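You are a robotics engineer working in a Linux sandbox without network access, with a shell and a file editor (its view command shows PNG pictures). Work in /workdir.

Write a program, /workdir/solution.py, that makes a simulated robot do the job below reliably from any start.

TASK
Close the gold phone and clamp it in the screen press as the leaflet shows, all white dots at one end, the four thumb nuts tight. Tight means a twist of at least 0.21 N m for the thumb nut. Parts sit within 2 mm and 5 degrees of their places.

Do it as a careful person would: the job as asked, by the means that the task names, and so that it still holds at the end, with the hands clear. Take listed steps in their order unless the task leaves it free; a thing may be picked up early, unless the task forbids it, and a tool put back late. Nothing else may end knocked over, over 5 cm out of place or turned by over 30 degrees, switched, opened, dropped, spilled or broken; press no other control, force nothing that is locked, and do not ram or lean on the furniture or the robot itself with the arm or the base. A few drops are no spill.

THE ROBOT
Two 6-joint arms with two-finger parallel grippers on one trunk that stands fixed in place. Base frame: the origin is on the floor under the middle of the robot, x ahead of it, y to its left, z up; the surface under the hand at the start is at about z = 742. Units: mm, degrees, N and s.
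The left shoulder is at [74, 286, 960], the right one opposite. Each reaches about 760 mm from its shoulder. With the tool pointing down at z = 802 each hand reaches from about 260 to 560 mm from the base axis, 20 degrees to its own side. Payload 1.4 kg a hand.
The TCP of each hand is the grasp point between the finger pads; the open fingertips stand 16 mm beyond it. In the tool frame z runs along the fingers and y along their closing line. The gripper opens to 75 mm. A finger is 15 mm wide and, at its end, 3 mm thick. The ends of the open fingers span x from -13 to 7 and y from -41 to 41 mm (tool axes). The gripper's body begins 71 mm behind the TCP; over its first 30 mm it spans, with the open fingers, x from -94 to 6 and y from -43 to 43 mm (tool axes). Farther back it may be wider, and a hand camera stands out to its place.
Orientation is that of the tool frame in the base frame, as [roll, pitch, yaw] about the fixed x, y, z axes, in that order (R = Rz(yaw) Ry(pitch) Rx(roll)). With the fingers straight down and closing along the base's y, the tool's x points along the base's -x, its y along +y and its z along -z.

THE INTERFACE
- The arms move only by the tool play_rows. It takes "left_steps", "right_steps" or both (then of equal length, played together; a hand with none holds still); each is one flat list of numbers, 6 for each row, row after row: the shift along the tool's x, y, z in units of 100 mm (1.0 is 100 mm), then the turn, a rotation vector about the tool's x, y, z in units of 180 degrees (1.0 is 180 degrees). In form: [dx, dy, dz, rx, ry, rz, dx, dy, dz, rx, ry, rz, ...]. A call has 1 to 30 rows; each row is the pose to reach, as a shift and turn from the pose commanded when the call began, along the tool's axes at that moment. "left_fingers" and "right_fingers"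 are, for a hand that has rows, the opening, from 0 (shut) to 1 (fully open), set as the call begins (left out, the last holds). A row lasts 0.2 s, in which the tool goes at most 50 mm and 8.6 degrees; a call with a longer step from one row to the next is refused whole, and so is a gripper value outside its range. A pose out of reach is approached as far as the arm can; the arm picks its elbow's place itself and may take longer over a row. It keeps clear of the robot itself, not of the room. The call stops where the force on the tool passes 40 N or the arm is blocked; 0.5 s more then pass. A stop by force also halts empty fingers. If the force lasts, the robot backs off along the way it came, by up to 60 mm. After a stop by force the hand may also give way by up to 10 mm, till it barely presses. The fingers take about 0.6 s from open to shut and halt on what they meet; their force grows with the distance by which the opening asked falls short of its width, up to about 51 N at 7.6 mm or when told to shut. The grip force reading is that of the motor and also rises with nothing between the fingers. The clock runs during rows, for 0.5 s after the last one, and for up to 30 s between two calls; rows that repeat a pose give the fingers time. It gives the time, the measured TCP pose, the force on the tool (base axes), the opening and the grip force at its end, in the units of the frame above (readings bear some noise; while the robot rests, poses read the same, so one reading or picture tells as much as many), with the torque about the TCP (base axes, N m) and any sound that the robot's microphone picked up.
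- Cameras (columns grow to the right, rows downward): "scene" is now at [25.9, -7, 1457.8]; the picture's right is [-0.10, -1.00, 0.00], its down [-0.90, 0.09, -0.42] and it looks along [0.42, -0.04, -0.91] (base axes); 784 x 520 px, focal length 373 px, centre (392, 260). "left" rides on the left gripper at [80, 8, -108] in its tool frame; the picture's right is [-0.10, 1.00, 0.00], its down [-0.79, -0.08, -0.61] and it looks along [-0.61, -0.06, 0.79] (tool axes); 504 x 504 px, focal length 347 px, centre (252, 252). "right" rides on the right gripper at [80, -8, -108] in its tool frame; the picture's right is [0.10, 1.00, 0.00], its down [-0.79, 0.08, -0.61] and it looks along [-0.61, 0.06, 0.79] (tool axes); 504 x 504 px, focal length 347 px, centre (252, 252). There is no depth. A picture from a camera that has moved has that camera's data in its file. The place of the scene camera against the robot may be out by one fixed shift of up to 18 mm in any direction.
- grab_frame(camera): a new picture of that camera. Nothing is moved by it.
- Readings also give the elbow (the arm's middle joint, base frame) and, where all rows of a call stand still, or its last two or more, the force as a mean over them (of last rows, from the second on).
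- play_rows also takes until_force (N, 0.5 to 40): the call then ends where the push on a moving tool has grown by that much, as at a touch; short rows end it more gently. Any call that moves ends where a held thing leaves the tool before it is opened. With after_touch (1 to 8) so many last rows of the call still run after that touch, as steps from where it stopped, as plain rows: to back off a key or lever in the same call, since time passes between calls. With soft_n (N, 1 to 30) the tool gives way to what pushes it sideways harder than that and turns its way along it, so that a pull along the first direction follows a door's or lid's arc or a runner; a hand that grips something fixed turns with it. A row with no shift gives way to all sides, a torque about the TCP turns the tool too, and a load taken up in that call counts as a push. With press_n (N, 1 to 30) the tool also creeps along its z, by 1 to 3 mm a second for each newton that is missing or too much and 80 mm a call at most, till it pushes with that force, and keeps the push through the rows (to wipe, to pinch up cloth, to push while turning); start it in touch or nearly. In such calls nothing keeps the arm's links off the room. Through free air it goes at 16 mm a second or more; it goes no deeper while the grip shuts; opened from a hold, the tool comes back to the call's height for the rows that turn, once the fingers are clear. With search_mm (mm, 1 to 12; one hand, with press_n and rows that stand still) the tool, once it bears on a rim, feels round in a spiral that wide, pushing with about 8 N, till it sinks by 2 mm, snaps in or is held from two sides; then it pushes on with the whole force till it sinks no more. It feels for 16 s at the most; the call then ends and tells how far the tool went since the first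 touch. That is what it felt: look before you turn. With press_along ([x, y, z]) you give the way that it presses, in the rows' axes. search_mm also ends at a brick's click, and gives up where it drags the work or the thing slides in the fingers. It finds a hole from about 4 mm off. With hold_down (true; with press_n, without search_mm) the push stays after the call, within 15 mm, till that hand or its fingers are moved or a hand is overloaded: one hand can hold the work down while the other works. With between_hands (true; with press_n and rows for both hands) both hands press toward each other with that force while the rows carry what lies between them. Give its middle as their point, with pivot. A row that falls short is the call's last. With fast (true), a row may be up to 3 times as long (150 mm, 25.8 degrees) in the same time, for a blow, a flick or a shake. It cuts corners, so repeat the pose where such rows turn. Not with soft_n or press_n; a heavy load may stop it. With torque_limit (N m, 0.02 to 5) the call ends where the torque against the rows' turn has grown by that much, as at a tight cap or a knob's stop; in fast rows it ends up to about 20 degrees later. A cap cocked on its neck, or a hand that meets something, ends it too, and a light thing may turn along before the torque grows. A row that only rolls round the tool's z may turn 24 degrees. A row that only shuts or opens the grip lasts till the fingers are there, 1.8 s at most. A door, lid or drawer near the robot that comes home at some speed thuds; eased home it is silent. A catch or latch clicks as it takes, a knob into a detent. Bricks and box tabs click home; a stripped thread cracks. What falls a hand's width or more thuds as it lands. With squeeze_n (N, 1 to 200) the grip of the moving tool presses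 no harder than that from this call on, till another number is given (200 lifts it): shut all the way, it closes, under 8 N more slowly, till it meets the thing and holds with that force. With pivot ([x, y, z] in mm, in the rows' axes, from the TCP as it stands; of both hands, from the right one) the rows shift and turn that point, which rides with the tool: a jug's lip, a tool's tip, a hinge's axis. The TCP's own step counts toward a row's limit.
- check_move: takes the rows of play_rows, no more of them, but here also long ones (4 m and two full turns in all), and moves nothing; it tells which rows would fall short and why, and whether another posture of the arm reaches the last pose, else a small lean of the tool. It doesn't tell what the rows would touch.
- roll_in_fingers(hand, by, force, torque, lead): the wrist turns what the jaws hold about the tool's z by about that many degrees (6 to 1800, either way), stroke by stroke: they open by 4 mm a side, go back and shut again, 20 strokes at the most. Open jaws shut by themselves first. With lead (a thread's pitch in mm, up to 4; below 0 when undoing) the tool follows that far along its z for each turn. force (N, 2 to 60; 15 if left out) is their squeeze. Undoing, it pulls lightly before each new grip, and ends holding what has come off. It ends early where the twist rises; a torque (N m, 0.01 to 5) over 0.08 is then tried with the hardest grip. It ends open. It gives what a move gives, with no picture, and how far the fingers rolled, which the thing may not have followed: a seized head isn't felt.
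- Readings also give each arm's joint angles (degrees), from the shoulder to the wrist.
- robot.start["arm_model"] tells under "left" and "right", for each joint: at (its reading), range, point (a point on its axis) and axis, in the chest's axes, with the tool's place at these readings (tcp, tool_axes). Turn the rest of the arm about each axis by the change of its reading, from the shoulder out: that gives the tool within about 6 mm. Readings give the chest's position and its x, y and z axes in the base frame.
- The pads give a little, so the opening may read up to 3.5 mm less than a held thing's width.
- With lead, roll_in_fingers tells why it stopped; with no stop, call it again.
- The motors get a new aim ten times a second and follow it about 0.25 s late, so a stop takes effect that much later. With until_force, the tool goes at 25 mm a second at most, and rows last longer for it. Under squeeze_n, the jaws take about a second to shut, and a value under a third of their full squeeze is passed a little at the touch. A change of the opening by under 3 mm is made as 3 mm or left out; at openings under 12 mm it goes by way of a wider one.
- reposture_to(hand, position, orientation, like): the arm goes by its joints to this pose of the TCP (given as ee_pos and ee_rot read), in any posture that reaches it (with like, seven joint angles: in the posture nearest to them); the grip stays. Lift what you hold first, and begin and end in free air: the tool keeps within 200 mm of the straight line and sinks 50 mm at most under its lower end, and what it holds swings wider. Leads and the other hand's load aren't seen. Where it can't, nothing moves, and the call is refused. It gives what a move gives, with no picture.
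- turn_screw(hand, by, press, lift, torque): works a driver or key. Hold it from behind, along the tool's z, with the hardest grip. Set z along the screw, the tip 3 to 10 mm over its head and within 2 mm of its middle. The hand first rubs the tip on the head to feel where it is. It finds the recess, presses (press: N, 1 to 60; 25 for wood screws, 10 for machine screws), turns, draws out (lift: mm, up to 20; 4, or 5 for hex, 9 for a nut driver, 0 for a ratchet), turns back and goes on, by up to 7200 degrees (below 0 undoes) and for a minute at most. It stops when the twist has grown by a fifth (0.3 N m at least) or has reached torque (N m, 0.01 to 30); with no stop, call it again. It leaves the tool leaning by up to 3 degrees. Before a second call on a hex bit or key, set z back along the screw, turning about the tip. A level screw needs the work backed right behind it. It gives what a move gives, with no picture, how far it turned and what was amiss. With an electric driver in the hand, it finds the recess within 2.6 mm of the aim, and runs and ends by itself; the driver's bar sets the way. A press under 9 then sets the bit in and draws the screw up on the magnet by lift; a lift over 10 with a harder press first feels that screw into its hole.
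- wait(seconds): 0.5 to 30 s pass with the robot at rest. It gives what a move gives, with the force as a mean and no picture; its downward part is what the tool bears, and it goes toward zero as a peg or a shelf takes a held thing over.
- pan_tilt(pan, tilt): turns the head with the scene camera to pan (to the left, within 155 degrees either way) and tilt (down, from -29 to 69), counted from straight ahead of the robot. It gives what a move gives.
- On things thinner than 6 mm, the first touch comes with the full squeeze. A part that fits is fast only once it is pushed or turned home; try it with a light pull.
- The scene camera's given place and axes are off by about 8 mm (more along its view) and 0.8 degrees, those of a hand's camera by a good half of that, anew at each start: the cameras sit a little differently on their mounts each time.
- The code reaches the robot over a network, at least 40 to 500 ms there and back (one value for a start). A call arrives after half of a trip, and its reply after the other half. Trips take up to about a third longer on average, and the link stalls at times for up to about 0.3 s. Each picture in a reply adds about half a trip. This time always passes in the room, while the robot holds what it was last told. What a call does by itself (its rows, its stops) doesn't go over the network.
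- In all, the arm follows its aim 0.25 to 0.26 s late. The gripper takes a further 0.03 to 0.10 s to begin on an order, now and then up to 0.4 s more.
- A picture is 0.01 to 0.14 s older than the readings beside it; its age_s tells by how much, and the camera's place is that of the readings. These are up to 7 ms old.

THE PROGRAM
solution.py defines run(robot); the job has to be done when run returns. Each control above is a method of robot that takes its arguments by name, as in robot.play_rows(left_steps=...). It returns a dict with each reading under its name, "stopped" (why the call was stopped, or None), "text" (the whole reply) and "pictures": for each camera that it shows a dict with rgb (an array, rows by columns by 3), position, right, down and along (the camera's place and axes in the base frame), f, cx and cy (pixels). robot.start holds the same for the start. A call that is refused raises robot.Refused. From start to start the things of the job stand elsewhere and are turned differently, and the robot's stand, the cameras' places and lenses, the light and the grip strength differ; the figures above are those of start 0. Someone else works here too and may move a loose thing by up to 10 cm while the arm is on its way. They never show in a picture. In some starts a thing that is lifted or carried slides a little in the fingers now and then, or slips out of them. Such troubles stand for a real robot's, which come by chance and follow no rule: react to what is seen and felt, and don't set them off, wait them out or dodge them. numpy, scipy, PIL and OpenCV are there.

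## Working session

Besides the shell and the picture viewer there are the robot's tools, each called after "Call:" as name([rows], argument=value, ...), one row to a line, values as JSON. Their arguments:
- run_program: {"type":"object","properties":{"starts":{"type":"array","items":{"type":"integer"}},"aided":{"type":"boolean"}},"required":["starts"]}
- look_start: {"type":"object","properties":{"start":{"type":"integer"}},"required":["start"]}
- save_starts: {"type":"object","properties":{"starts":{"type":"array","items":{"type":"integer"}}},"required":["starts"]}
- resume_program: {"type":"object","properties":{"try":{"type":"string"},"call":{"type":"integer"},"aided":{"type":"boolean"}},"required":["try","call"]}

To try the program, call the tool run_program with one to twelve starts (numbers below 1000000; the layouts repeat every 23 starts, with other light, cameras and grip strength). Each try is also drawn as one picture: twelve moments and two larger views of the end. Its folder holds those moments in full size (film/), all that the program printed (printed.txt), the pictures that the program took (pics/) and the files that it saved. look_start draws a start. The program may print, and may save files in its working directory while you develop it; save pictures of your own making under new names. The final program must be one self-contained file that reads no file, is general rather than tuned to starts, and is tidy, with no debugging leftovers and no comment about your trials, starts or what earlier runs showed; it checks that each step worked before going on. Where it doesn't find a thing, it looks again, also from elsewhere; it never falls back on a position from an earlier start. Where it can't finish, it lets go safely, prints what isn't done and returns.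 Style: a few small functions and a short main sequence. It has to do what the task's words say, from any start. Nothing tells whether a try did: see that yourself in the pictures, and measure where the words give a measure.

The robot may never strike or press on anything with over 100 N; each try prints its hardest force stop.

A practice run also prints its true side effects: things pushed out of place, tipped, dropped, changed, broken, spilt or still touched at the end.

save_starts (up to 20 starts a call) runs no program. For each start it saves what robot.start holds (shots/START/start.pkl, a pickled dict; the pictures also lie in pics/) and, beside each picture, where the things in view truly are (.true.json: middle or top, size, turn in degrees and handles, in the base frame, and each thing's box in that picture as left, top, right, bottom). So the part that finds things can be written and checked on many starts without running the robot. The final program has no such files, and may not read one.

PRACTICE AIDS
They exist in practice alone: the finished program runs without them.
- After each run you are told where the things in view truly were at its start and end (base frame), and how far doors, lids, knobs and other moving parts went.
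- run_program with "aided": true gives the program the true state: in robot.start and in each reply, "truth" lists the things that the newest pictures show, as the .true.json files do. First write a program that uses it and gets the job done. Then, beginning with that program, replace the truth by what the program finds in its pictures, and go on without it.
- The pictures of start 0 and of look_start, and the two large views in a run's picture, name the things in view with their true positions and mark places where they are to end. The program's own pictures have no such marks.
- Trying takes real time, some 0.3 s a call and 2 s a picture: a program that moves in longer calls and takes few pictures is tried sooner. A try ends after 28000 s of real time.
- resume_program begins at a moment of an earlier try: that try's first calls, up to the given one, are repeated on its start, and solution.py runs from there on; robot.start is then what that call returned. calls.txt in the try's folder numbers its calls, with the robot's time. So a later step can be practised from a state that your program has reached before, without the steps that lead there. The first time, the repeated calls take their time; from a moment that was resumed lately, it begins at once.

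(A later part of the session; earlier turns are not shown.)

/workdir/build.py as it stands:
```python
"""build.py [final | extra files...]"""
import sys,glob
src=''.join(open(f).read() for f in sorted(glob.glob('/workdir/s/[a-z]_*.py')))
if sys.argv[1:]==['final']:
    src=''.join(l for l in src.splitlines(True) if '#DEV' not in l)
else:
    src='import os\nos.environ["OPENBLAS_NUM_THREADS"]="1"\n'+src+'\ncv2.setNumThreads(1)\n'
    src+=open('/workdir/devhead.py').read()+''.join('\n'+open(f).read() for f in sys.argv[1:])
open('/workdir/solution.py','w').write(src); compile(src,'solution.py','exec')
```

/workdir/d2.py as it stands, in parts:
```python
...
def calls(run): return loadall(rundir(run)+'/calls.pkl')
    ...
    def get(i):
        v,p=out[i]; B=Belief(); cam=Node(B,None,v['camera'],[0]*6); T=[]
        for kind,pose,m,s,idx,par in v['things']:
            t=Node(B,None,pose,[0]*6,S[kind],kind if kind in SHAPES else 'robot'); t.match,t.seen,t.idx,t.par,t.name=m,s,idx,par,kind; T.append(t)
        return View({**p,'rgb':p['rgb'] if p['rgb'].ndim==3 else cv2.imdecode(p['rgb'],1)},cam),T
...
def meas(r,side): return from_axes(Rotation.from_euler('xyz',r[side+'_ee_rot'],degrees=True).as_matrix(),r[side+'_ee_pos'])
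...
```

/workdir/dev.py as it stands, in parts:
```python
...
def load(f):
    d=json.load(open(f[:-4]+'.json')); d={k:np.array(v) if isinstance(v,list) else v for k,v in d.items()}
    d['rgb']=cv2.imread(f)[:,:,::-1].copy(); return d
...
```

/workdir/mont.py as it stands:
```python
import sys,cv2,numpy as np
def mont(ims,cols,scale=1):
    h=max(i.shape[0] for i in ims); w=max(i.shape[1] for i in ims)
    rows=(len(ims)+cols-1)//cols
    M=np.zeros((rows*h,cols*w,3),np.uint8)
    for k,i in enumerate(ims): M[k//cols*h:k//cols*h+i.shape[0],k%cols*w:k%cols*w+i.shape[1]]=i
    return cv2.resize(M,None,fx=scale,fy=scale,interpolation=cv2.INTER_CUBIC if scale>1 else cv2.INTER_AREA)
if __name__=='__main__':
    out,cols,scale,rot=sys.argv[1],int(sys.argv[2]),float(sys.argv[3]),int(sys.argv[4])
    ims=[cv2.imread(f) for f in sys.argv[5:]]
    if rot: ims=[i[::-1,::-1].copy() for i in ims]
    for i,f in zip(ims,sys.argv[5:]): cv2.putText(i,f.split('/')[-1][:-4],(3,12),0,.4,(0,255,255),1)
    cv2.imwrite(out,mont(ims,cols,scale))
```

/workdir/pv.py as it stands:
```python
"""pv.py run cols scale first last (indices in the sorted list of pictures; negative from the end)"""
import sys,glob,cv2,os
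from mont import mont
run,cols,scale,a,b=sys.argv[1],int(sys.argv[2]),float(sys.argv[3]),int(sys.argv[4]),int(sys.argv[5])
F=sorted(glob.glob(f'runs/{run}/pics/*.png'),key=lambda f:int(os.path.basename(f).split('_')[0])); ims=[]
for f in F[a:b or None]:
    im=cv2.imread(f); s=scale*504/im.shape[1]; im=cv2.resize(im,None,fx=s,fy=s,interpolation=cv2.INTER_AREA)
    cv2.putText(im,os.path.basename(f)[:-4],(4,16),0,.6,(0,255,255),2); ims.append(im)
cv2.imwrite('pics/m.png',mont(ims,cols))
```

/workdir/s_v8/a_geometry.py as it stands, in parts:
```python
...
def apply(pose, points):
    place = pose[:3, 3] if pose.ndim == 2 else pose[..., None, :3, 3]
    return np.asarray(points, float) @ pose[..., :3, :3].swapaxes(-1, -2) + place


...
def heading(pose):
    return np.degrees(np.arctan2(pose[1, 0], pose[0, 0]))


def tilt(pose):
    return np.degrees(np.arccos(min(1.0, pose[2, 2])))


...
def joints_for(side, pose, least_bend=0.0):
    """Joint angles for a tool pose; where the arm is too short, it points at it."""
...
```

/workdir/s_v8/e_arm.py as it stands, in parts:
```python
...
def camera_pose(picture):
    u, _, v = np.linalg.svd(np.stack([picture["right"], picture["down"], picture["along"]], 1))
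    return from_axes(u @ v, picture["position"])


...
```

```bash
cd /workdir; cat resume.txt; cat faults.txt limit.txt; python3 build.py; cat devhead.py | head -120
```

```text
{80:('044_start80:356',0,1)}
{}
3000


import pickle as _pk, time as _tm, os as _os
np.set_printoptions(precision=2, suppress=True, linewidth=200)
_DEV = dict(calls=0, pics=0, t=0.0, truth=None)
def _fmt(a):
    if isinstance(a, (float, np.floating)): return '%.2f' % a
    return str(a)
def dev_log(*a):
    with open('log.txt', 'a') as f: f.write('[%d %.0fs] ' % (_DEV['calls'], _DEV['t']) + ' '.join(_fmt(x) for x in a) + '\n')
def dev_view(bench, view):
    dev_log('  pic', _DEV['pics'], ' '.join('%s:%.2f/%.0f' % (t.kind[:5], t.match, t.seen) for t in bench.scenery() if t.seen > 5 and (t.kind != 'robot' or t.parent is view.camera.parent)))
    with open('views.pkl', 'ab') as f:
        _pk.dump(dict(call=_DEV['calls'], pic=_DEV['pics'], camera=view.camera.pose, things=[(t.kind if t.kind != 'robot' else {id(PALM): 'palm', id(DECK): 'deck', id(FINGERS[1]): 'f1', id(FINGERS[-1]): 'f-1'}[id(t.shape)], t.pose, t.match, t.seen, bench.belief.nodes.index(t), t.parent and bench.belief.nodes.index(t.parent)) for t in bench.scenery()]), f)
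def dev_state(bench):
    N = bench.belief.nodes
    return dict(cov=bench.belief.cov.astype(np.float64), nodes=[(n.parent and N.index(n.parent), n.local, n.error) for n in N], arms=[{k: v for k, v in a.__dict__.items() if isinstance(v, (np.ndarray, float, int))} for a in bench.arms], dev=dict(_DEV), wound=[n.wound for n in N])
def dev_load(bench, s):
    N = bench.belief.nodes
    bench.belief.cov = s['cov'].copy()
    for n, (p, l, e) in zip(N, s['nodes']): n.parent, n.local, n.error = (None if p is None else N[p]), l, e
    for n, w in zip(N, s.get('wound', [])): n.wound = w
    for a, d in zip(bench.arms, s['arms']): a.__dict__.update(d)
    _DEV.update(s['dev'])
def dev_mark(bench, name):
    dev_log('MARK', name)
    _pk.dump(dev_state(bench), open('mark_%d.pkl' % _DEV['calls'], 'wb'))
class DevRobot:
    def __init__(s, robot):
        s._r, s.start, s.Refused = robot, robot.start, robot.Refused
        if robot.start.get('time_s'):
            s.start = {**_pk.load(open('/workdir/shots/0/start.pkl', 'rb')), 'time_s': 1}
        with open('calls.pkl', 'ab') as f: _pk.dump(('start', {}, dict(robot.start), 0), f)
    def __getattr__(s, name):
        def call(**kw):
            if _os.path.exists('/workdir/STOP') or _os.path.exists('STOP') or _DEV['t'] > float(open('/workdir/limit.txt').read()): raise RuntimeError('dev cut-off')
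            r = getattr(s._r, name)(**kw)
            _DEV['calls'] += 1; _DEV['t'] = r.get('time_s', _DEV['t']); _DEV['pics'] += name == 'grab_frame'
            s.last = r
            d = dict(r); d['pictures'] = {k: {**p, 'rgb': cv2.imencode('.png', p['rgb'], [cv2.IMWRITE_PNG_COMPRESSION, 1])[1]} for k, p in r.get('pictures', {}).items()}
            with open('calls.pkl', 'ab') as f: _pk.dump((name, kw, d, _DEV['calls']), f)
            if r.get('stopped'): dev_log('STOPPED', r['stopped'])
            for line in r.get('text', '').split('\n'):
                if 'heard' in line or 'out of reach' in line: dev_log('TEXT', line[:300])
            return r
        return call

def dev_resume(bench, steps):
    if not bench.robot.start.get('time_s'): return False
    path, skip, count = eval(open('/workdir/resume.txt').read())[int(__import__('re').search(r'start(\d+)', _os.getcwd()).group(1))]; path = '/workdir/runs/%s/mark_%s.pkl' % tuple(path.split(':'))
    dev_load(bench, _pk.load(open(path, 'rb')))
    del steps[:len(steps) - _DEV['left'] + int(skip)]
    for arm in bench.arms: arm.adrift = arm.side in (bench.robot._r.start.get('stopped') or '')
    _DEV['cut'] = max(0, len(steps) - count); del steps[count:]
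    for part in bench.parts:
        if any(part.parent is arm.tool for arm in bench.arms): recover(bench, part)
    return True

def dev_truth(robot, nut):
    A = robot.last.get('truth') or []
    T = [t for t in A if t['name'] == 'thumb nut']
    if not T: return ''
    t = min(T, key=lambda t: norm(nut.pose[:2, 3] - t['centre'][:2]))
    return 'true yaw %d z %d %s' % (t['yaw'], t['centre'][2], t['foot_top_z']) + ''.join(' plate %s %d %s' % (p['centre'][:2], p['yaw'], p['foot_top_z']) for p in A if p['name'] == 'press plate')


def dev_fault(bench, arm, part):
    start = int(_os.getcwd().split('start')[-1]); key = 'fault%d' % bench.parts.index(part)
    plan = eval(open('/workdir/faults.txt').read()).get(start, '')
    if part.kind not in plan or _DEV.get(key): return
    _DEV[key] = 1; rng = np.random.default_rng([start, bench.parts.index(part)])
    off = rng.uniform(-35, 35, 2) + (bench.base.pose[:2, 3] - part.pose[:2, 3]) * 0.3
    arm.follow([arm.solve(shift(z=15) @ arm.tool.pose), arm.solve(shift(*off, 20) @ arm.tool.pose @ turn(Z, rng.uniform(-20, 20)))])
    arm.grip(75); arm.rest(); dev_log('FAULT', part.kind, off)


def dev_find(bench, part, belief, match, likeness):
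    s = belief[1][bench.belief.nodes.index(part)]; p = s['local'] @ s['error']
    if match > 0.5: dev_log('  find', part.kind, p[:3, 3], heading(p), tilt(p), match, s['seen'], likeness)


def dev_flip(bench, part):
    global turns_of
    start = int(_os.getcwd().split('start')[-1]); key = 'flip%d' % bench.parts.index(part)
    if part.kind.upper() not in eval(open('/workdir/faults.txt').read()).get(start, '') or _DEV.get(key): return
    _DEV[key] = 1; real = turns_of
    def fake(p, pose):
        h, e, poor = real(p, pose); return h, e, poor + 60 * e[:, 2, 2]
    turns_of = fake
    try: turn_up(bench, part)
    except Trouble as e: dev_log('flip trouble', e)
    turns_of = real; dev_log('FAULT flipped', part.kind); dev_mark(bench, 'flipped')
```

Call:
run_program(starts=[105], aided=true)

```text
start 105: the program ran to its end; ended at 1594 s after 903 calls; force stops 0; side effects: none; picture: runs/051_start105/film.png
truly, at the start (base frame, mm): screen press base middle [469.0, 211.0, 770.0], turned -13.0 degrees; pressing pad middle [203.0, 186.0, 744.0], turned -44.0 degrees; open gold phone middle [596.0, 106.0, 745.0], turned 49.0 degrees; small logic board middle [387.0, 96.0, 744.0], turned 94.0 degrees; narrow silver battery middle [298.0, 188.0, 744.0], turned 137.0 degrees; small phone screen middle [647.0, 46.0, 751.0], turned 45.0 degrees; pressing pad middle [325.0, 85.0, 744.0], turned -66.0 degrees; press plate middle [325.0, 339.0, 756.0], turned 47.0 degrees; thumb nut middle [532.0, 18.0, 749.0], turned 9.0 degrees; thumb nut middle [439.0, 56.0, 749.0], turned -54.0 degrees; thumb nut middle [521.0, -163.0, 747.0], turned 107.0 degrees; thumb nut middle [240.0, 247.0, 749.0], turned 143.0 degrees; tablet battery middle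 [255.0, 445.0, 745.0], turned -45.0 degrees; tablet main board middle [152.0, 400.0, 751.0], turned -45.0 degrees; tablet battery middle [198.0, 502.0, 745.0], turned -45.0 degrees; press leaflet middle [674.0, 342.0, 873.0], turned -45.0 degrees
truly, at the end (base frame, mm): screen press base middle [469.0, 212.0, 770.0], turned -13.0 degrees; press plate middle [468.0, 212.0, 791.0], turned 167.0 degrees; thumb nut middle [389.0, 184.0, 790.0], turned 9.0 degrees; thumb nut middle [549.0, 240.0, 790.0], turned -57.0 degrees; thumb nut middle [529.0, 152.0, 790.0], turned 113.0 degrees; thumb nut middle [409.0, 272.0, 790.0], turned 168.0 degrees; tablet main board middle [152.0, 400.0, 751.0], turned -45.0 degrees; tablet battery middle [255.0, 445.0, 745.0], turned -45.0 degrees; tablet battery middle [198.0, 502.0, 745.0], turned -45.0 degrees; open tablet middle [57.0, 608.0, 755.0], turned -45.0 degrees; tablet leaflet middle [218.0, 770.0, 873.0], turned -45.0 degrees
```

```bash
cd /workdir; grep -E "\] stroke|TROUBLE|behind" runs/051_start105/log.txt | cut -c1-130 | head -75
```

```text
[63 121s] TROUBLE the phone is not where it was
[306 538s] TROUBLE the screen does not go down
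[456 772s] strokes 0.07 left 19 16.00
[468 796s] stroke 135.00 135.98 26.90 -0.01 [-0.66  2.38 -2.44  0.15  0.08 -0.03] true yaw -172 z 797 [790.0, 805.0] plate [468.0,
[470 801s] stroke 135.00 272.08 26.90 0.02 [-0.25  2.53 -0.36 -0.02 -0.06  0.1 ] true yaw 52 z 797 [789.0, 805.0] plate [468.0, 21
[472 807s] stroke 135.00 408.24 26.90 -0.00 [ 1.09  3.25 -1.29  0.59  0.    0.16] true yaw -85 z 797 [789.0, 804.0] plate [468.0, 
[474 813s] stroke 135.00 544.21 26.90 -0.03 [ 0.27  2.95 -1.78 -0.   -0.15 -0.03] true yaw 138 z 796 [789.0, 804.0] plate [468.0, 
[476 819s] stroke 135.00 680.06 26.60 -0.03 [ 0.01  3.05 -0.52  0.3  -0.11 -0.15] true yaw 1 z 796 [788.0, 803.0] plate [468.0, 21
[478 825s] stroke 135.00 816.22 26.60 0.02 [ 0.03  2.72 -0.17  0.03 -0.25  0.16] true yaw -136 z 795 [788.0, 803.0] plate [468.0, 
[480 831s] stroke 135.00 952.28 26.20 0.02 [-0.3   3.58  0.06  0.23 -0.21  0.05] true yaw 86 z 795 [787.0, 802.0] plate [468.0, 21
[482 837s] stroke 135.00 1088.46 25.50 0.00 [ 0.44  3.76 -0.96  0.32 -0.18  0.18] true yaw -53 z 794 [787.0, 802.0] plate [468.0, 
[484 843s] stroke 135.00 1224.51 25.50 -0.05 [ 0.53  2.63 -0.99  0.   -0.14  0.06] true yaw 171 z 794 [786.0, 801.0] plate [468.0,
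[486 849s] stroke 135.00 1360.44 25.20 0.02 [ 0.76  3.34 -0.49  0.08 -0.05 -0.08] true yaw 35 z 793 [786.0, 801.0] plate [468.0, 2
[488 855s] stroke 135.00 1496.70 25.20 -0.02 [ 0.71  3.58 -1.49  0.23 -0.18  0.26] true yaw -101 z 793 [785.0, 800.0] plate [468.0
[490 861s] stroke 135.00 1632.85 25.50 -0.01 [ 0.99  3.   -0.09  0.08 -0.03  0.15] true yaw 124 z 792 [785.0, 800.0] plate [468.0,
[493 869s] stroke 135.00 1769.24 25.50 -0.02 [ 0.51  2.81 -0.42  0.16  0.11  0.39] true yaw -11 z 792 [784.0, 799.0] plate [468.0,
[495 875s] stroke 135.00 1905.31 25.50 -0.00 [ 0.43  3.33 -0.    0.1  -0.14  0.07] true yaw -146 z 791 [784.0, 799.0] plate [468.0
[498 882s] stroke 135.00 2041.46 25.50 -0.06 [ 0.12  2.85 -0.48  0.01 -0.14  0.15] true yaw 79 z 791 [783.0, 798.0] plate [468.0, 
[500 888s] stroke 103.54 2145.82 25.50 0.06 [-1.69  2.62 -0.8   0.05  0.25 -0.18] true yaw -24 z 790 [783.0, 798.0] plate [468.0, 
[501 888s]   behind 0.19 0.79
[529 931s] strokes 0.04 left 31 8.00
[534 946s] stroke 225.00 225.78 25.50 -0.01 [ 0.11 -0.38 -2.45  0.01 -0.22 -0.22] true yaw 158 z 797 [790.0, 805.0] plate [468.0, 
[537 954s] stroke 225.00 451.73 25.50 -0.01 [ 1.19 -0.59 -0.51 -0.28 -0.37 -0.06] true yaw -68 z 796 [789.0, 804.0] plate [468.0, 
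[540 963s] stroke 225.00 677.38 25.50 -0.03 [ 1.51 -0.87 -0.63 -0.22 -0.6  -0.35] true yaw 67 z 796 [788.0, 803.0] plate [468.0, 2
[542 971s] stroke 225.00 903.19 25.50 -0.01 [ 0.43  0.45 -0.22  0.06 -0.3  -0.19] true yaw -159 z 795 [787.0, 802.0] plate [468.0,
[544 978s] stroke 225.00 1129.11 25.50 -0.00 [ 1.34  0.22 -0.26  0.15 -0.64 -0.09] true yaw -24 z 794 [786.0, 802.0] plate [468.0,
[547 987s] stroke 225.00 1355.14 25.50 0.03 [-0.51  0.71 -0.39  0.13  0.04  0.03] true yaw 111 z 793 [786.0, 801.0] plate [468.0, 
[549 994s] stroke 225.00 1580.84 25.50 -0.02 [ 1.27  0.52 -0.27 -0.   -0.24 -0.3 ] true yaw -114 z 792 [785.0, 800.0] plate [468.0
[551 1002s] stroke 225.00 1806.86 25.50 0.01 [ 1.67  0.03 -0.8   0.   -0.37  0.02] true yaw 21 z 792 [784.0, 799.0] plate [468.0, 
[553 1009s] stroke 225.00 2032.79 25.50 0.02 [ 0.66  0.35  0.22  0.02 -0.49 -0.07] true yaw 156 z 791 [783.0, 798.0] plate [468.0,
[556 1017s] stroke 112.21 2145.68 25.50 0.01 [ 0.04  2.49 -0.31  0.37 -0.   -0.32] true yaw 45 z 791 [783.0, 798.0] plate [468.0, 
[557 1017s]   behind 0.05 0.75
[589 1066s] strokes 0.04 left 31 8.00
[595 1082s] stroke 225.00 225.80 27.30 0.02 [ 0.46 -0.39 -2.38 -0.06 -0.25 -0.2 ] true yaw -32 z 797 [790.0, 805.0] plate [468.0, 
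[598 1091s] stroke 225.00 451.62 27.30 0.02 [ 1.56 -0.39 -0.26 -0.16 -0.24 -0.18] true yaw 102 z 796 [789.0, 804.0] plate [468.0, 
[601 1100s] stroke 225.00 677.45 27.30 -0.03 [ 1.26 -0.14 -0.12 -0.02 -0.42 -0.17] true yaw -124 z 796 [788.0, 803.0] plate [468.0
[603 1107s] stroke 225.00 903.19 27.30 0.01 [ 1.15 -0.46 -0.07  0.13 -0.34 -0.27] true yaw 10 z 795 [787.0, 802.0] plate [468.0, 2
[606 1116s] stroke 225.00 1128.85 27.30 -0.03 [ 1.45 -1.13 -0.8  -0.22 -0.17 -0.34] true yaw 145 z 794 [787.0, 802.0] plate [468.0
[608 1123s] stroke 225.00 1354.87 27.30 -0.02 [ 1.44 -0.37 -0.41  0.02 -0.52  0.02] true yaw -81 z 793 [786.0, 801.0] plate [468.0
[610 1131s] stroke 225.00 1580.62 27.30 -0.01 [ 2.   -0.58 -0.87 -0.14 -0.21 -0.25] true yaw 55 z 792 [785.0, 800.0] plate [468.0,
[612 1138s] stroke 225.00 1806.55 26.90 0.01 [ 1.84  0.77  0.63 -0.04 -0.64 -0.06] true yaw -172 z 792 [784.0, 799.0] plate [468.0
[615 1147s] stroke 225.00 2032.19 26.90 0.06 [ 0.63 -0.63 -0.94 -0.2  -0.34 -0.36] true yaw -38 z 791 [783.0, 798.0] plate [468.0,
[618 1155s] stroke 112.81 2145.77 26.90 -0.00 [-0.13  2.14 -0.55  0.55 -0.05 -0.23] true yaw -151 z 790 [783.0, 798.0] plate [468.
[619 1155s]   behind 0.13 0.73
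[644 1195s] strokes 0.05 left 31 8.00
[651 1214s] stroke 225.00 225.81 26.90 -0.03 [ 0.35  0.12  0.15 -0.17 -0.39 -0.19] true yaw -99 z 797 [790.0, 805.0] plate [468.0,
[654 1222s] stroke 225.00 451.62 26.60 -0.03 [-0.3  -1.45 -0.67 -0.69  0.08 -0.18] true yaw 35 z 796 [789.0, 804.0] plate [468.0, 
[657 1231s] stroke 225.00 677.22 26.20 0.00 [-1.09 -2.55 -1.73 -0.8   0.12 -0.4 ] true yaw 169 z 796 [788.0, 803.0] plate [468.0, 
[660 1240s] stroke 225.00 902.70 26.20 -0.01 [-0.72 -1.82 -0.98 -0.5   0.14 -0.52] true yaw -59 z 795 [787.0, 802.0] plate [468.0,
[663 1250s] stroke 225.00 1128.32 25.90 -0.02 [-1.21 -2.68 -1.97 -0.81  0.25 -0.39] true yaw 74 z 794 [786.0, 802.0] plate [468.0,
[667 1260s] stroke 225.00 1354.19 25.50 -0.00 [-0.73 -1.43  0.08 -0.58  0.21 -0.12] true yaw -153 z 793 [786.0, 801.0] plate [468.
[672 1272s] stroke 225.00 1580.05 25.50 0.04 [-1.89 -1.07  1.05 -0.31  0.38 -0.14] true yaw -20 z 792 [785.0, 800.0] plate [468.0,
[675 1281s] stroke 225.00 1805.44 25.50 -0.02 [-0.97 -2.9  -0.72 -0.65  0.12 -0.61] true yaw 115 z 792 [784.0, 799.0] plate [468.0
[678 1290s] stroke 225.00 2031.02 25.50 -0.02 [-1.97 -2.72 -0.7  -0.8   0.4  -0.42] true yaw -110 z 791 [783.0, 798.0] plate [468.
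[681 1298s] stroke 113.98 2145.62 25.50 0.03 [ 2.42  1.8  -3.29  0.25 -0.44 -0.38] true yaw 136 z 790 [783.0, 798.0] plate [468.0,
[682 1298s]   behind 0.30 0.78
[683 1301s] strokes 0.16 left 9 16.00
[712 1335s] strokes 0.14 left 9 8.00
[741 1370s] strokes 0.14 left 9 8.00
[766 1402s] strokes 0.16 left 9 8.00
[791 1432s] strokes 0.13 left 11 16.00
[803 1450s] strokes 0.11 left 11 8.00
[821 1474s] strokes 0.11 left 11 8.00
[841 1500s] strokes 0.13 left 11 8.00
[849 1513s] strokes 0.11 left 13 16.00
[864 1534s] strokes 0.10 left 13 8.00
[877 1554s] strokes 0.10 left 13 8.00
[886 1567s] strokes 0.11 left 13 8.00
```

```bash
cd /workdir && cat runs/050_start105/pics/759_left.json | cut -c1-600; cat > t50.py <<'EOF'
from d2 import *
import json
def cam(n):
    j=json.load(open(f'runs/050_start105/pics/{n}_left.json')); return camera_pose(j)
C=calls('051_start105'); st=C[0][2]
mount=inv(meas(st,'left'))@camera_pose(st['pictures']['left'])
for n in ('652','659','662','665','697','711','725','739','753','759'):
    T=cam(n)@inv(mount); print(n,T[:3,3].round(1),'tip',apply(T,(0,0,16)).round(1),'head %.0f lean %.0f'%(heading(T),180-tilt(T)),joints_for('left',T).round(1))
print('051')
for c in C:
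    if c[3] in (584,585,586,587,588,589,590,591,592,594,595,612,614,615,617,618,619):
        T=meas(c[2],'left') if 'left_ee_pos' in c[2] else None
        if T is not None: print(c[3],c[0],T[:3,3].round(1),'tip',apply(T,(0,0,16)).round(1),'head %.0f lean %.0f'%(heading(T),180-tilt(T)),joints_for('left',T).round(1),c[2]['left_gripper_width'])
EOF
python3 t50.py 2>&1 | tail -32; ls runs/051_start105/pics/*.png | sed -n '/6[5-9][0-9]_/p' | xargs -n1 basename | tr '\n' ' '
```

```text
{"position": [321.5, 287.3, 896.0], "right": [0.2379, 0.9694, 0.0607], "down": [0.6274, -0.2011, 0.7523], "along": [0.7414, -0.1409, -0.6561], "f": 346.6, "cx": 252.0, "cy": 252.0, "age_s": 0.043}
652 [404.5 272.9 818.9] tip [406.2 272.6 803. ] head 153 lean 6 [-6.9 28.4 92.7 53.   0.2 19.6]
659 [406.8 272.1 809. ] tip [408.4 271.8 793.1] head 153 lean 6 [-6.9 30.1 92.6 51.5  0.3 19.6]
662 [405.8 272.1 835.2] tip [407.2 271.9 819.3] head 153 lean 5 [-6.9 27.8 89.3 58.   0.3 19.6]
665 [410.6 269.3 843.9] tip [410.3 272.2 828.2] head -74 lean 11 [  -3.3   22.3   94.8   64.7  -10.4 -109.6]
697 [407.9 271.6 837.4] tip [407.5 274.5 821.6] head -74 lean 10 [  -2.8   22.6   96.1   63.3  -10.3 -109.2]
711 [409.1 270.5 837.8] tip [408.9 273.4 822.1] head -74 lean 10 [  -3.    22.4   96.2   62.8  -10.4 -109.2]
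725 [407.4 270.1 836.8] tip [407.1 272.9 821.1] head -74 lean 10 [  -3.1   22.5   96.3   63.1  -10.3 -109.4]
739 [406.2 270.  835.9] tip [405.7 272.9 820.2] head -74 lean 10 [  -3.1   22.6   96.4   63.2  -10.2 -109.4]
753 [406.6 270.4 836. ] tip [406.2 273.3 820.3] head -74 lean 10 [  -3.    22.7   96.2   63.3  -10.2 -109.4]
759 [419.9 269.4 806.2] tip [423.1 269.6 790.6] head 171 lean 12 [-6.  28.8 95.1 44.6 -1.8  2.6]
051
584 play_rows [406.7 272.5 809.6] tip [408.5 272.3 793.7] head 153 lean 7 [-7.  29.4 93.5 50.6 -0.1 19.5] 26.9
585 play_rows [406.7 272.5 809.5] tip [408.5 272.3 793.6] head 153 lean 7 [-7.  29.4 93.5 50.6 -0.1 19.5] 26.9
587 play_rows [406.3 272.3 815.7] tip [408.  272.2 799.8] head 153 lean 6 [-7.2 28.9 92.7 52.2 -0.4 19.4] 33.2
588 play_rows [405.7 272.2 838.7] tip [407.3 272.1 822.8] head 153 lean 6 [-7.2 26.6 90.3 57.2 -0.4 19.4] 33.2
590 play_rows [406.1 272.  839. ] tip [407.8 271.9 823.1] head 153 lean 6 [-7.2 26.6 90.2 57.2 -0.3 19.4] 42.0
591 play_rows [411.9 268.8 842. ] tip [411.6 271.7 826.3] head -74 lean 11 [  -3.3   22.8   94.5   64.5  -10.4 -109.3] 42.0
594 play_rows [410.4 270.7 812.5] tip [410.  273.7 796.8] head -74 lean 11 [  -3.2   25.9   97.7   58.4  -10.7 -109.4] 42.0
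595 play_rows [409.7 276.9 813.9] tip [408.7 275.8 798. ] head 60 lean 5 [ -8.3  25.9  97.8  59.1   4.5 111.6] 27.3
612 play_rows [408.5 275.2 807.3] tip [407.5 274.2 791.4] head 60 lean 5 [ -8.8  26.7  98.4  57.9   4.2 111.1] 26.9
614 play_rows [409.8 271.2 805.5] tip [409.4 274.1 789.8] head -74 lean 11 [  -2.9   26.7   98.4   57.   -10.4 -109.5] 42.0
615 play_rows [409.6 276.4 807.6] tip [408.7 275.4 791.7] head 61 lean 5 [ -8.6  26.6  98.6  57.4   4.2 110.8] 26.9
617 play_rows [409.7 271.4 804.8] tip [409.4 274.3 789.1] head -74 lean 11 [  -2.9   26.5   98.8   56.4  -10.4 -109.4] 42.0
618 play_rows [406.5 270.8 805.3] tip [408.8 271.1 789.5] head 173 lean 8 [-5.9 29.  95.1 47.6 -2.   1.2] 26.9
675_left.png 680_left.png 682_left.png 687_left.png 690_left.png 692_left.png 698_left.png 
```

```bash
cd /workdir && python3 - <<'EOF'
import cv2,numpy as np
from mont import mont
ims=[]
for r,n in [('050',x) for x in ('665','697','711','725','739','753','759')]+[('051','675'),('051','680')]:
    im=cv2.imread(f'runs/{r}_start105/pics/{n}_left.png'); 
    b,g,rr=[im[...,k].astype(int) for k in range(3)]; m=((rr-b>45)&(g-b>25)).astype(np.uint8); m[:, :170]=0; m[:,340:]=0; m[:100]=0; m[280:]=0
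    ys,xs=np.nonzero(m); cx,cy=(int(xs.mean()),int(ys.mean())) if len(xs) else (252,200)
    c=cv2.resize(im[cy-55:cy+55,cx-55:cx+55],None,fx=4,fy=4,interpolation=cv2.INTER_CUBIC); c=cv2.convertScaleAbs(c,alpha=1.5)
    cv2.putText(c,r+' '+n,(4,16),0,.6,(0,255,255),2); ims.append(c)
cv2.imwrite('pics/m.png',mont(ims,3))
EOF
```

```text
(no output)
```

View /workdir/pics/m.png

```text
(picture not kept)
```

```bash
cd /workdir && ls runs/050_start105/pics/*.png | wc -l; python3 pv.py 050_start105 6 0.62 -84 -48
```

```text
135
```

View /workdir/pics/m.png

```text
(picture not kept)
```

```bash
cd /workdir && cat > solution.py <<'EOF'
import numpy as np
from scipy.spatial.transform import Rotation
def run(robot):
    for side,pos,rot in (('left',(340,242,870),(180,44,167)),('right',(430,95,870),(180,44,227))):
        r=robot.reposture_to(hand=side,position=list(pos),orientation=list(rot))
        R=Rotation.from_euler('xyz',rot,degrees=True).as_matrix()
        def go(dz):
            return robot.play_rows(**{side+'_steps':[float(v) for k in range(1,9) for v in (*(R.T@(0,0,dz*k/800)),0,0,0)],side+'_fingers':1.0})
        r=go(-85); robot.wait(seconds=1); r=robot.grab_frame(camera=side)
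        for t in r['truth']:
            if 'tablet' not in t['name']: print(t['name'],t['centre'],t.get('yaw'),t.get('foot_top_z'))
        go(120)
EOF
```

```text
(no output)
```

Call:
resume_program(try="050_start105", call=709, aided=true)

```text
start 105: the program ran to its end; ended at 1340 s after 10 calls; force stops 0; side effects: none; picture: runs/052_start105/film.png
truly, at the start (base frame, mm): screen press base middle [469.0, 211.0, 770.0], turned -13.0 degrees; pressing pad middle [203.0, 186.0, 744.0], turned -44.0 degrees; open gold phone middle [596.0, 106.0, 745.0], turned 49.0 degrees; small logic board middle [387.0, 96.0, 744.0], turned 94.0 degrees; narrow silver battery middle [298.0, 188.0, 744.0], turned 137.0 degrees; small phone screen middle [647.0, 46.0, 751.0], turned 45.0 degrees; pressing pad middle [325.0, 85.0, 744.0], turned -66.0 degrees; press plate middle [325.0, 339.0, 756.0], turned 47.0 degrees; thumb nut middle [532.0, 18.0, 749.0], turned 9.0 degrees; thumb nut middle [439.0, 56.0, 749.0], turned -54.0 degrees; thumb nut middle [521.0, -163.0, 747.0], turned 107.0 degrees; thumb nut middle [240.0, 247.0, 749.0], turned 143.0 degrees; tablet battery middle [255.0, 445.0, 745.0], turned -45.0 degrees; tablet main board middle [152.0, 400.0, 751.0], turned -45.0 degrees; tablet battery middle [198.0, 502.0, 745.0], turned -45.0 degrees; press leaflet middle [674.0, 342.0, 873.0], turned -45.0 degrees
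truly, at the end (base frame, mm): screen press base middle [469.0, 212.0, 770.0], turned -13.0 degrees; pressing pad middle [469.0, 212.0, 775.0], turned -13.0 degrees; open gold phone middle [469.0, 212.0, 766.0], turned -13.0 degrees; small phone screen middle [468.0, 212.0, 771.0], turned -13.0 degrees; pressing pad middle [469.0, 211.0, 760.0], turned -13.0 degrees; press plate middle [469.0, 211.0, 791.0], turned 167.0 degrees; thumb nut middle [389.0, 183.0, 791.0], turned -124.0 degrees; thumb nut middle [549.0, 240.0, 791.0], turned -21.0 degrees; thumb nut middle [521.0, -163.0, 747.0], turned 107.0 degrees; thumb nut middle [409.0, 271.0, 791.0], turned 95.0 degrees; tablet battery middle [255.0, 445.0, 745.0], turned -45.0 degrees; tablet main board middle [152.0, 400.0, 751.0], turned -45.0 degrees; tablet battery middle [198.0, 502.0, 745.0], turned -45.0 degrees; press leaflet middle [674.0, 342.0, 873.0], turned -45.0 degrees
screen press base [469.0, 212.0, 770.0] -13.0 [742.0, 797.0]
pressing pad [469.0, 212.0, 775.0] -13.0 [772.0, 778.0]
open gold phone [469.0, 212.0, 766.0] -13.0 [763.0, 770.0]
small logic board [431.0, 218.0, 766.0] -13.0 [764.0, 768.0]
narrow silver battery [489.0, 208.0, 766.0] -13.0 [764.0, 769.0]
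small phone screen [468.0, 212.0, 771.0] -13.0 [769.0, 773.0]
pressing pad [469.0, 211.0, 760.0] -13.0 [758.0, 763.0]
press plate [469.0, 211.0, 791.0] 167.0 [777.0, 806.0]
thumb nut [389.0, 183.0, 791.0] -124.0 [784.0, 799.0]
thumb nut [549.0, 240.0, 791.0] -21.0 [783.0, 798.0]
thumb nut [521.0, -163.0, 747.0] 107.0 [740.0, 755.0]
thumb nut [409.0, 271.0, 791.0] 95.0 [784.0, 799.0]
press leaflet [674.0, 342.0, 873.0] -45.0 [740.0, 1005.0]
screen press base [469.0, 212.0, 770.0] -13.0 [742.0, 797.0]
pressing pad [469.0, 212.0, 775.0] -13.0 [772.0, 778.0]
open gold phone [469.0, 212.0, 766.0] -13.0 [763.0, 770.0]
small logic board [431.0, 218.0, 766.0] -13.0 [764.0, 768.0]
narrow silver battery [489.0, 208.0, 766.0] -13.0 [764.0, 769.0]
small phone screen [468.0, 212.0, 771.0] -13.0 [769.0, 773.0]
pressing pad [469.0, 211.0, 760.0] -13.0 [758.0, 763.0]
press plate [469.0, 211.0, 791.0] 167.0 [777.0, 806.0]
thumb nut [389.0, 183.0, 791.0] -124.0 [784.0, 799.0]
thumb nut [549.0, 240.0, 791.0] -21.0 [783.0, 798.0]
thumb nut [521.0, -163.0, 747.0] 107.0 [740.0, 755.0]
thumb nut [409.0, 271.0, 791.0] 95.0 [784.0, 799.0]
press leaflet [674.0, 342.0, 873.0] -45.0 [740.0, 1005.0]
```

```bash
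cd /workdir && cp final_v1.py solution.py; cat fin.py; cat > t51.py <<'EOF'
from d2 import *
for d in sorted(glob.glob('runs/03[6-9]_start*')+glob.glob('runs/04[0-4]_start*')+glob.glob('runs/051_start*')):
    if not os.path.exists(d+'/calls.pkl'): continue
    last={}
    for c in calls(os.path.basename(d)):
        for t in c[2].get('truth') or []:
            if t['centre'][2]>758: last[t['name']]=t
    print(d[5:],*['%s %s'%(k[-7:],np.int64(last[k]['foot_top_z'])) for k in ('open gold phone','small logic board','narrow silver battery','small phone screen','press plate') if k in last],flush=True)
EOF
timeout 550 python3 t51.py 2>&1 | tail -70
```

```text
"""fin.py runs: last known true offsets (base frame) of the stacked parts"""
from d2 import *
W={'board':BOARD_POCKET,'battery':BATTERY_POCKET}
for run in sorted(sum([glob.glob(f'runs/{r}_start*') for r in sys.argv[1:]],[])):
    last={}; B=None
    for nm,kw,r,n in calls(run[5:]):
        T=[t for t in r.get('truth') or [] if 'tablet' not in t['name']]
        B=next((t for t in T if 'press base' in t['name']),B)
        for t in T:
            k=t['name'].split()[-1]
            if B and k in('pad','phone','board','battery','screen','plate') and t['centre'][2]>758 and norm(np.subtract(t['centre'],B['centre'])[:2])<50:
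                k+='2'*(k=='pad' and t['centre'][2]>768)
                d=apply(turn(Z,-B['yaw']),np.subtract(t['centre'],B['centre']))[:2]-W.get(k,(0,0))
                last[k]='%s %.1f/%d@%d'%(k[:4],norm(d),(t['yaw']-B['yaw']+90)%180-90,n)
    print(run[5:],' '.join(last.values()))
036_start49 d phone [763 770] c board [764 768] battery [764 768]
037_start49 d phone [763 770] c board [764 768] battery [764 768]
038_start56 d phone [763 770] c board [764 768] battery [764 768]  screen [769 772] s plate [777 805]
038_start57 d phone [763 770] c board [764 768] battery [764 768]  screen [769 772] s plate [777 805]
038_start58 d phone [763 770] c board [764 768] battery [764 768]  screen [769 772] s plate [777 805]
038_start59 d phone [763 770] c board [764 768] battery [764 768]
038_start60 d phone [763 770] c board [764 768] battery [764 768]  screen [769 777] s plate [775 811]
038_start61 d phone [763 770] c board [764 768] battery [764 768]  screen [769 772] s plate [777 805]
038_start62 d phone [763 770] c board [764 768] battery [764 768]  screen [769 772] s plate [777 805]
038_start63 d phone [763 770] c board [764 768] battery [764 768]  screen [769 772] s plate [777 805]
038_start64 d phone [763 770] c board [764 768] battery [764 768]  screen [769 772] s plate [777 805]
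038_start65 d phone [763 770] c board [764 768]
038_start66 d phone [763 770] c board [764 768] battery [764 768]  screen [769 772] s plate [777 805]
038_start71 d phone [763 770] c board [764 768] battery [764 768]  screen [769 772] s plate [777 805]
039_start0
040_start65 d phone [763 770] c board [764 768]
041_start59 d phone [763 770] c board [764 768] battery [764 768]  screen [769 772]
042_start60 d phone [763 770] c board [764 768] battery [764 768]  screen [769 772]
043_start69 d phone [763 770] c board [764 768] battery [764 768]  screen [769 772] s plate [777 805]
043_start70 d phone [763 770] c board [764 768] battery [764 768]  screen [769 773] s plate [776 806]
043_start72 d phone [763 770] c board [764 768] battery [764 768]  screen [769 772] s plate [777 805]
043_start73 d phone [763 770] c board [764 768] battery [764 768]  screen [769 772] s plate [777 805]
043_start74 d phone [763 770] c board [764 768] battery [764 768]  screen [769 772] s plate [777 805]
043_start75 d phone [763 770] c board [764 768] battery [764 768]  screen [769 772] s plate [777 805]
043_start76 d phone [763 770] c board [764 768] battery [764 768]  screen [769 772] s plate [777 805]
043_start77 d phone [763 770] c board [764 768] battery [764 768]  screen [769 772] s plate [777 805]
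043_start78 d phone [763 770] c board [764 768] battery [764 768]  screen [769 772] s plate [777 805]
043_start79 d phone [763 770] c board [764 768] battery [764 768]  screen [769 772] s plate [777 805]
043_start82 d phone [763 770] c board [764 768] battery [764 768]  screen [769 772] s plate [777 805]
043_start83 d phone [763 770] c board [764 768] battery [764 768]  screen [769 772] s plate [777 805]
044_start80 d phone [763 770] c board [764 768] battery [764 768]  screen [769 772]
044_start81 d phone [763 770] c board [764 768] battery [764 768]  screen [769 772] s plate [777 805]
044_start84 d phone [763 770] c board [764 768] battery [764 768]  screen [769 772] s plate [777 805]
044_start85 d phone [763 770] c board [764 768] battery [764 768]  screen [769 772] s plate [777 805]
044_start86 d phone [763 770] c board [764 768] battery [764 768]  screen [769 772] s plate [777 805]
044_start87 d phone [763 770] c board [764 768] battery [764 768]  screen [769 772] s plate [777 805]
044_start88 d phone [763 770] c board [764 768] battery [764 768]  screen [769 772] s plate [777 805]
044_start89 d phone [763 770] c board [764 768] battery [764 768]  screen [769 772] s plate [777 805]
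044_start90 d phone [763 770] c board [764 768] battery [764 768]  screen [769 772] s plate [777 805]
044_start91 d phone [763 770] c board [764 768] battery [764 768]  screen [769 772] s plate [777 805]
044_start93 d phone [763 770] c board [764 768] battery [764 768]  screen [769 772] s plate [777 805]
044_start94 d phone [763 770] c board [764 768] battery [764 768]  screen [769 772] s plate [777 805]
051_start105 d phone [763 770] c board [764 768] battery [764 768]  screen [769 772] s plate [777 805]
```

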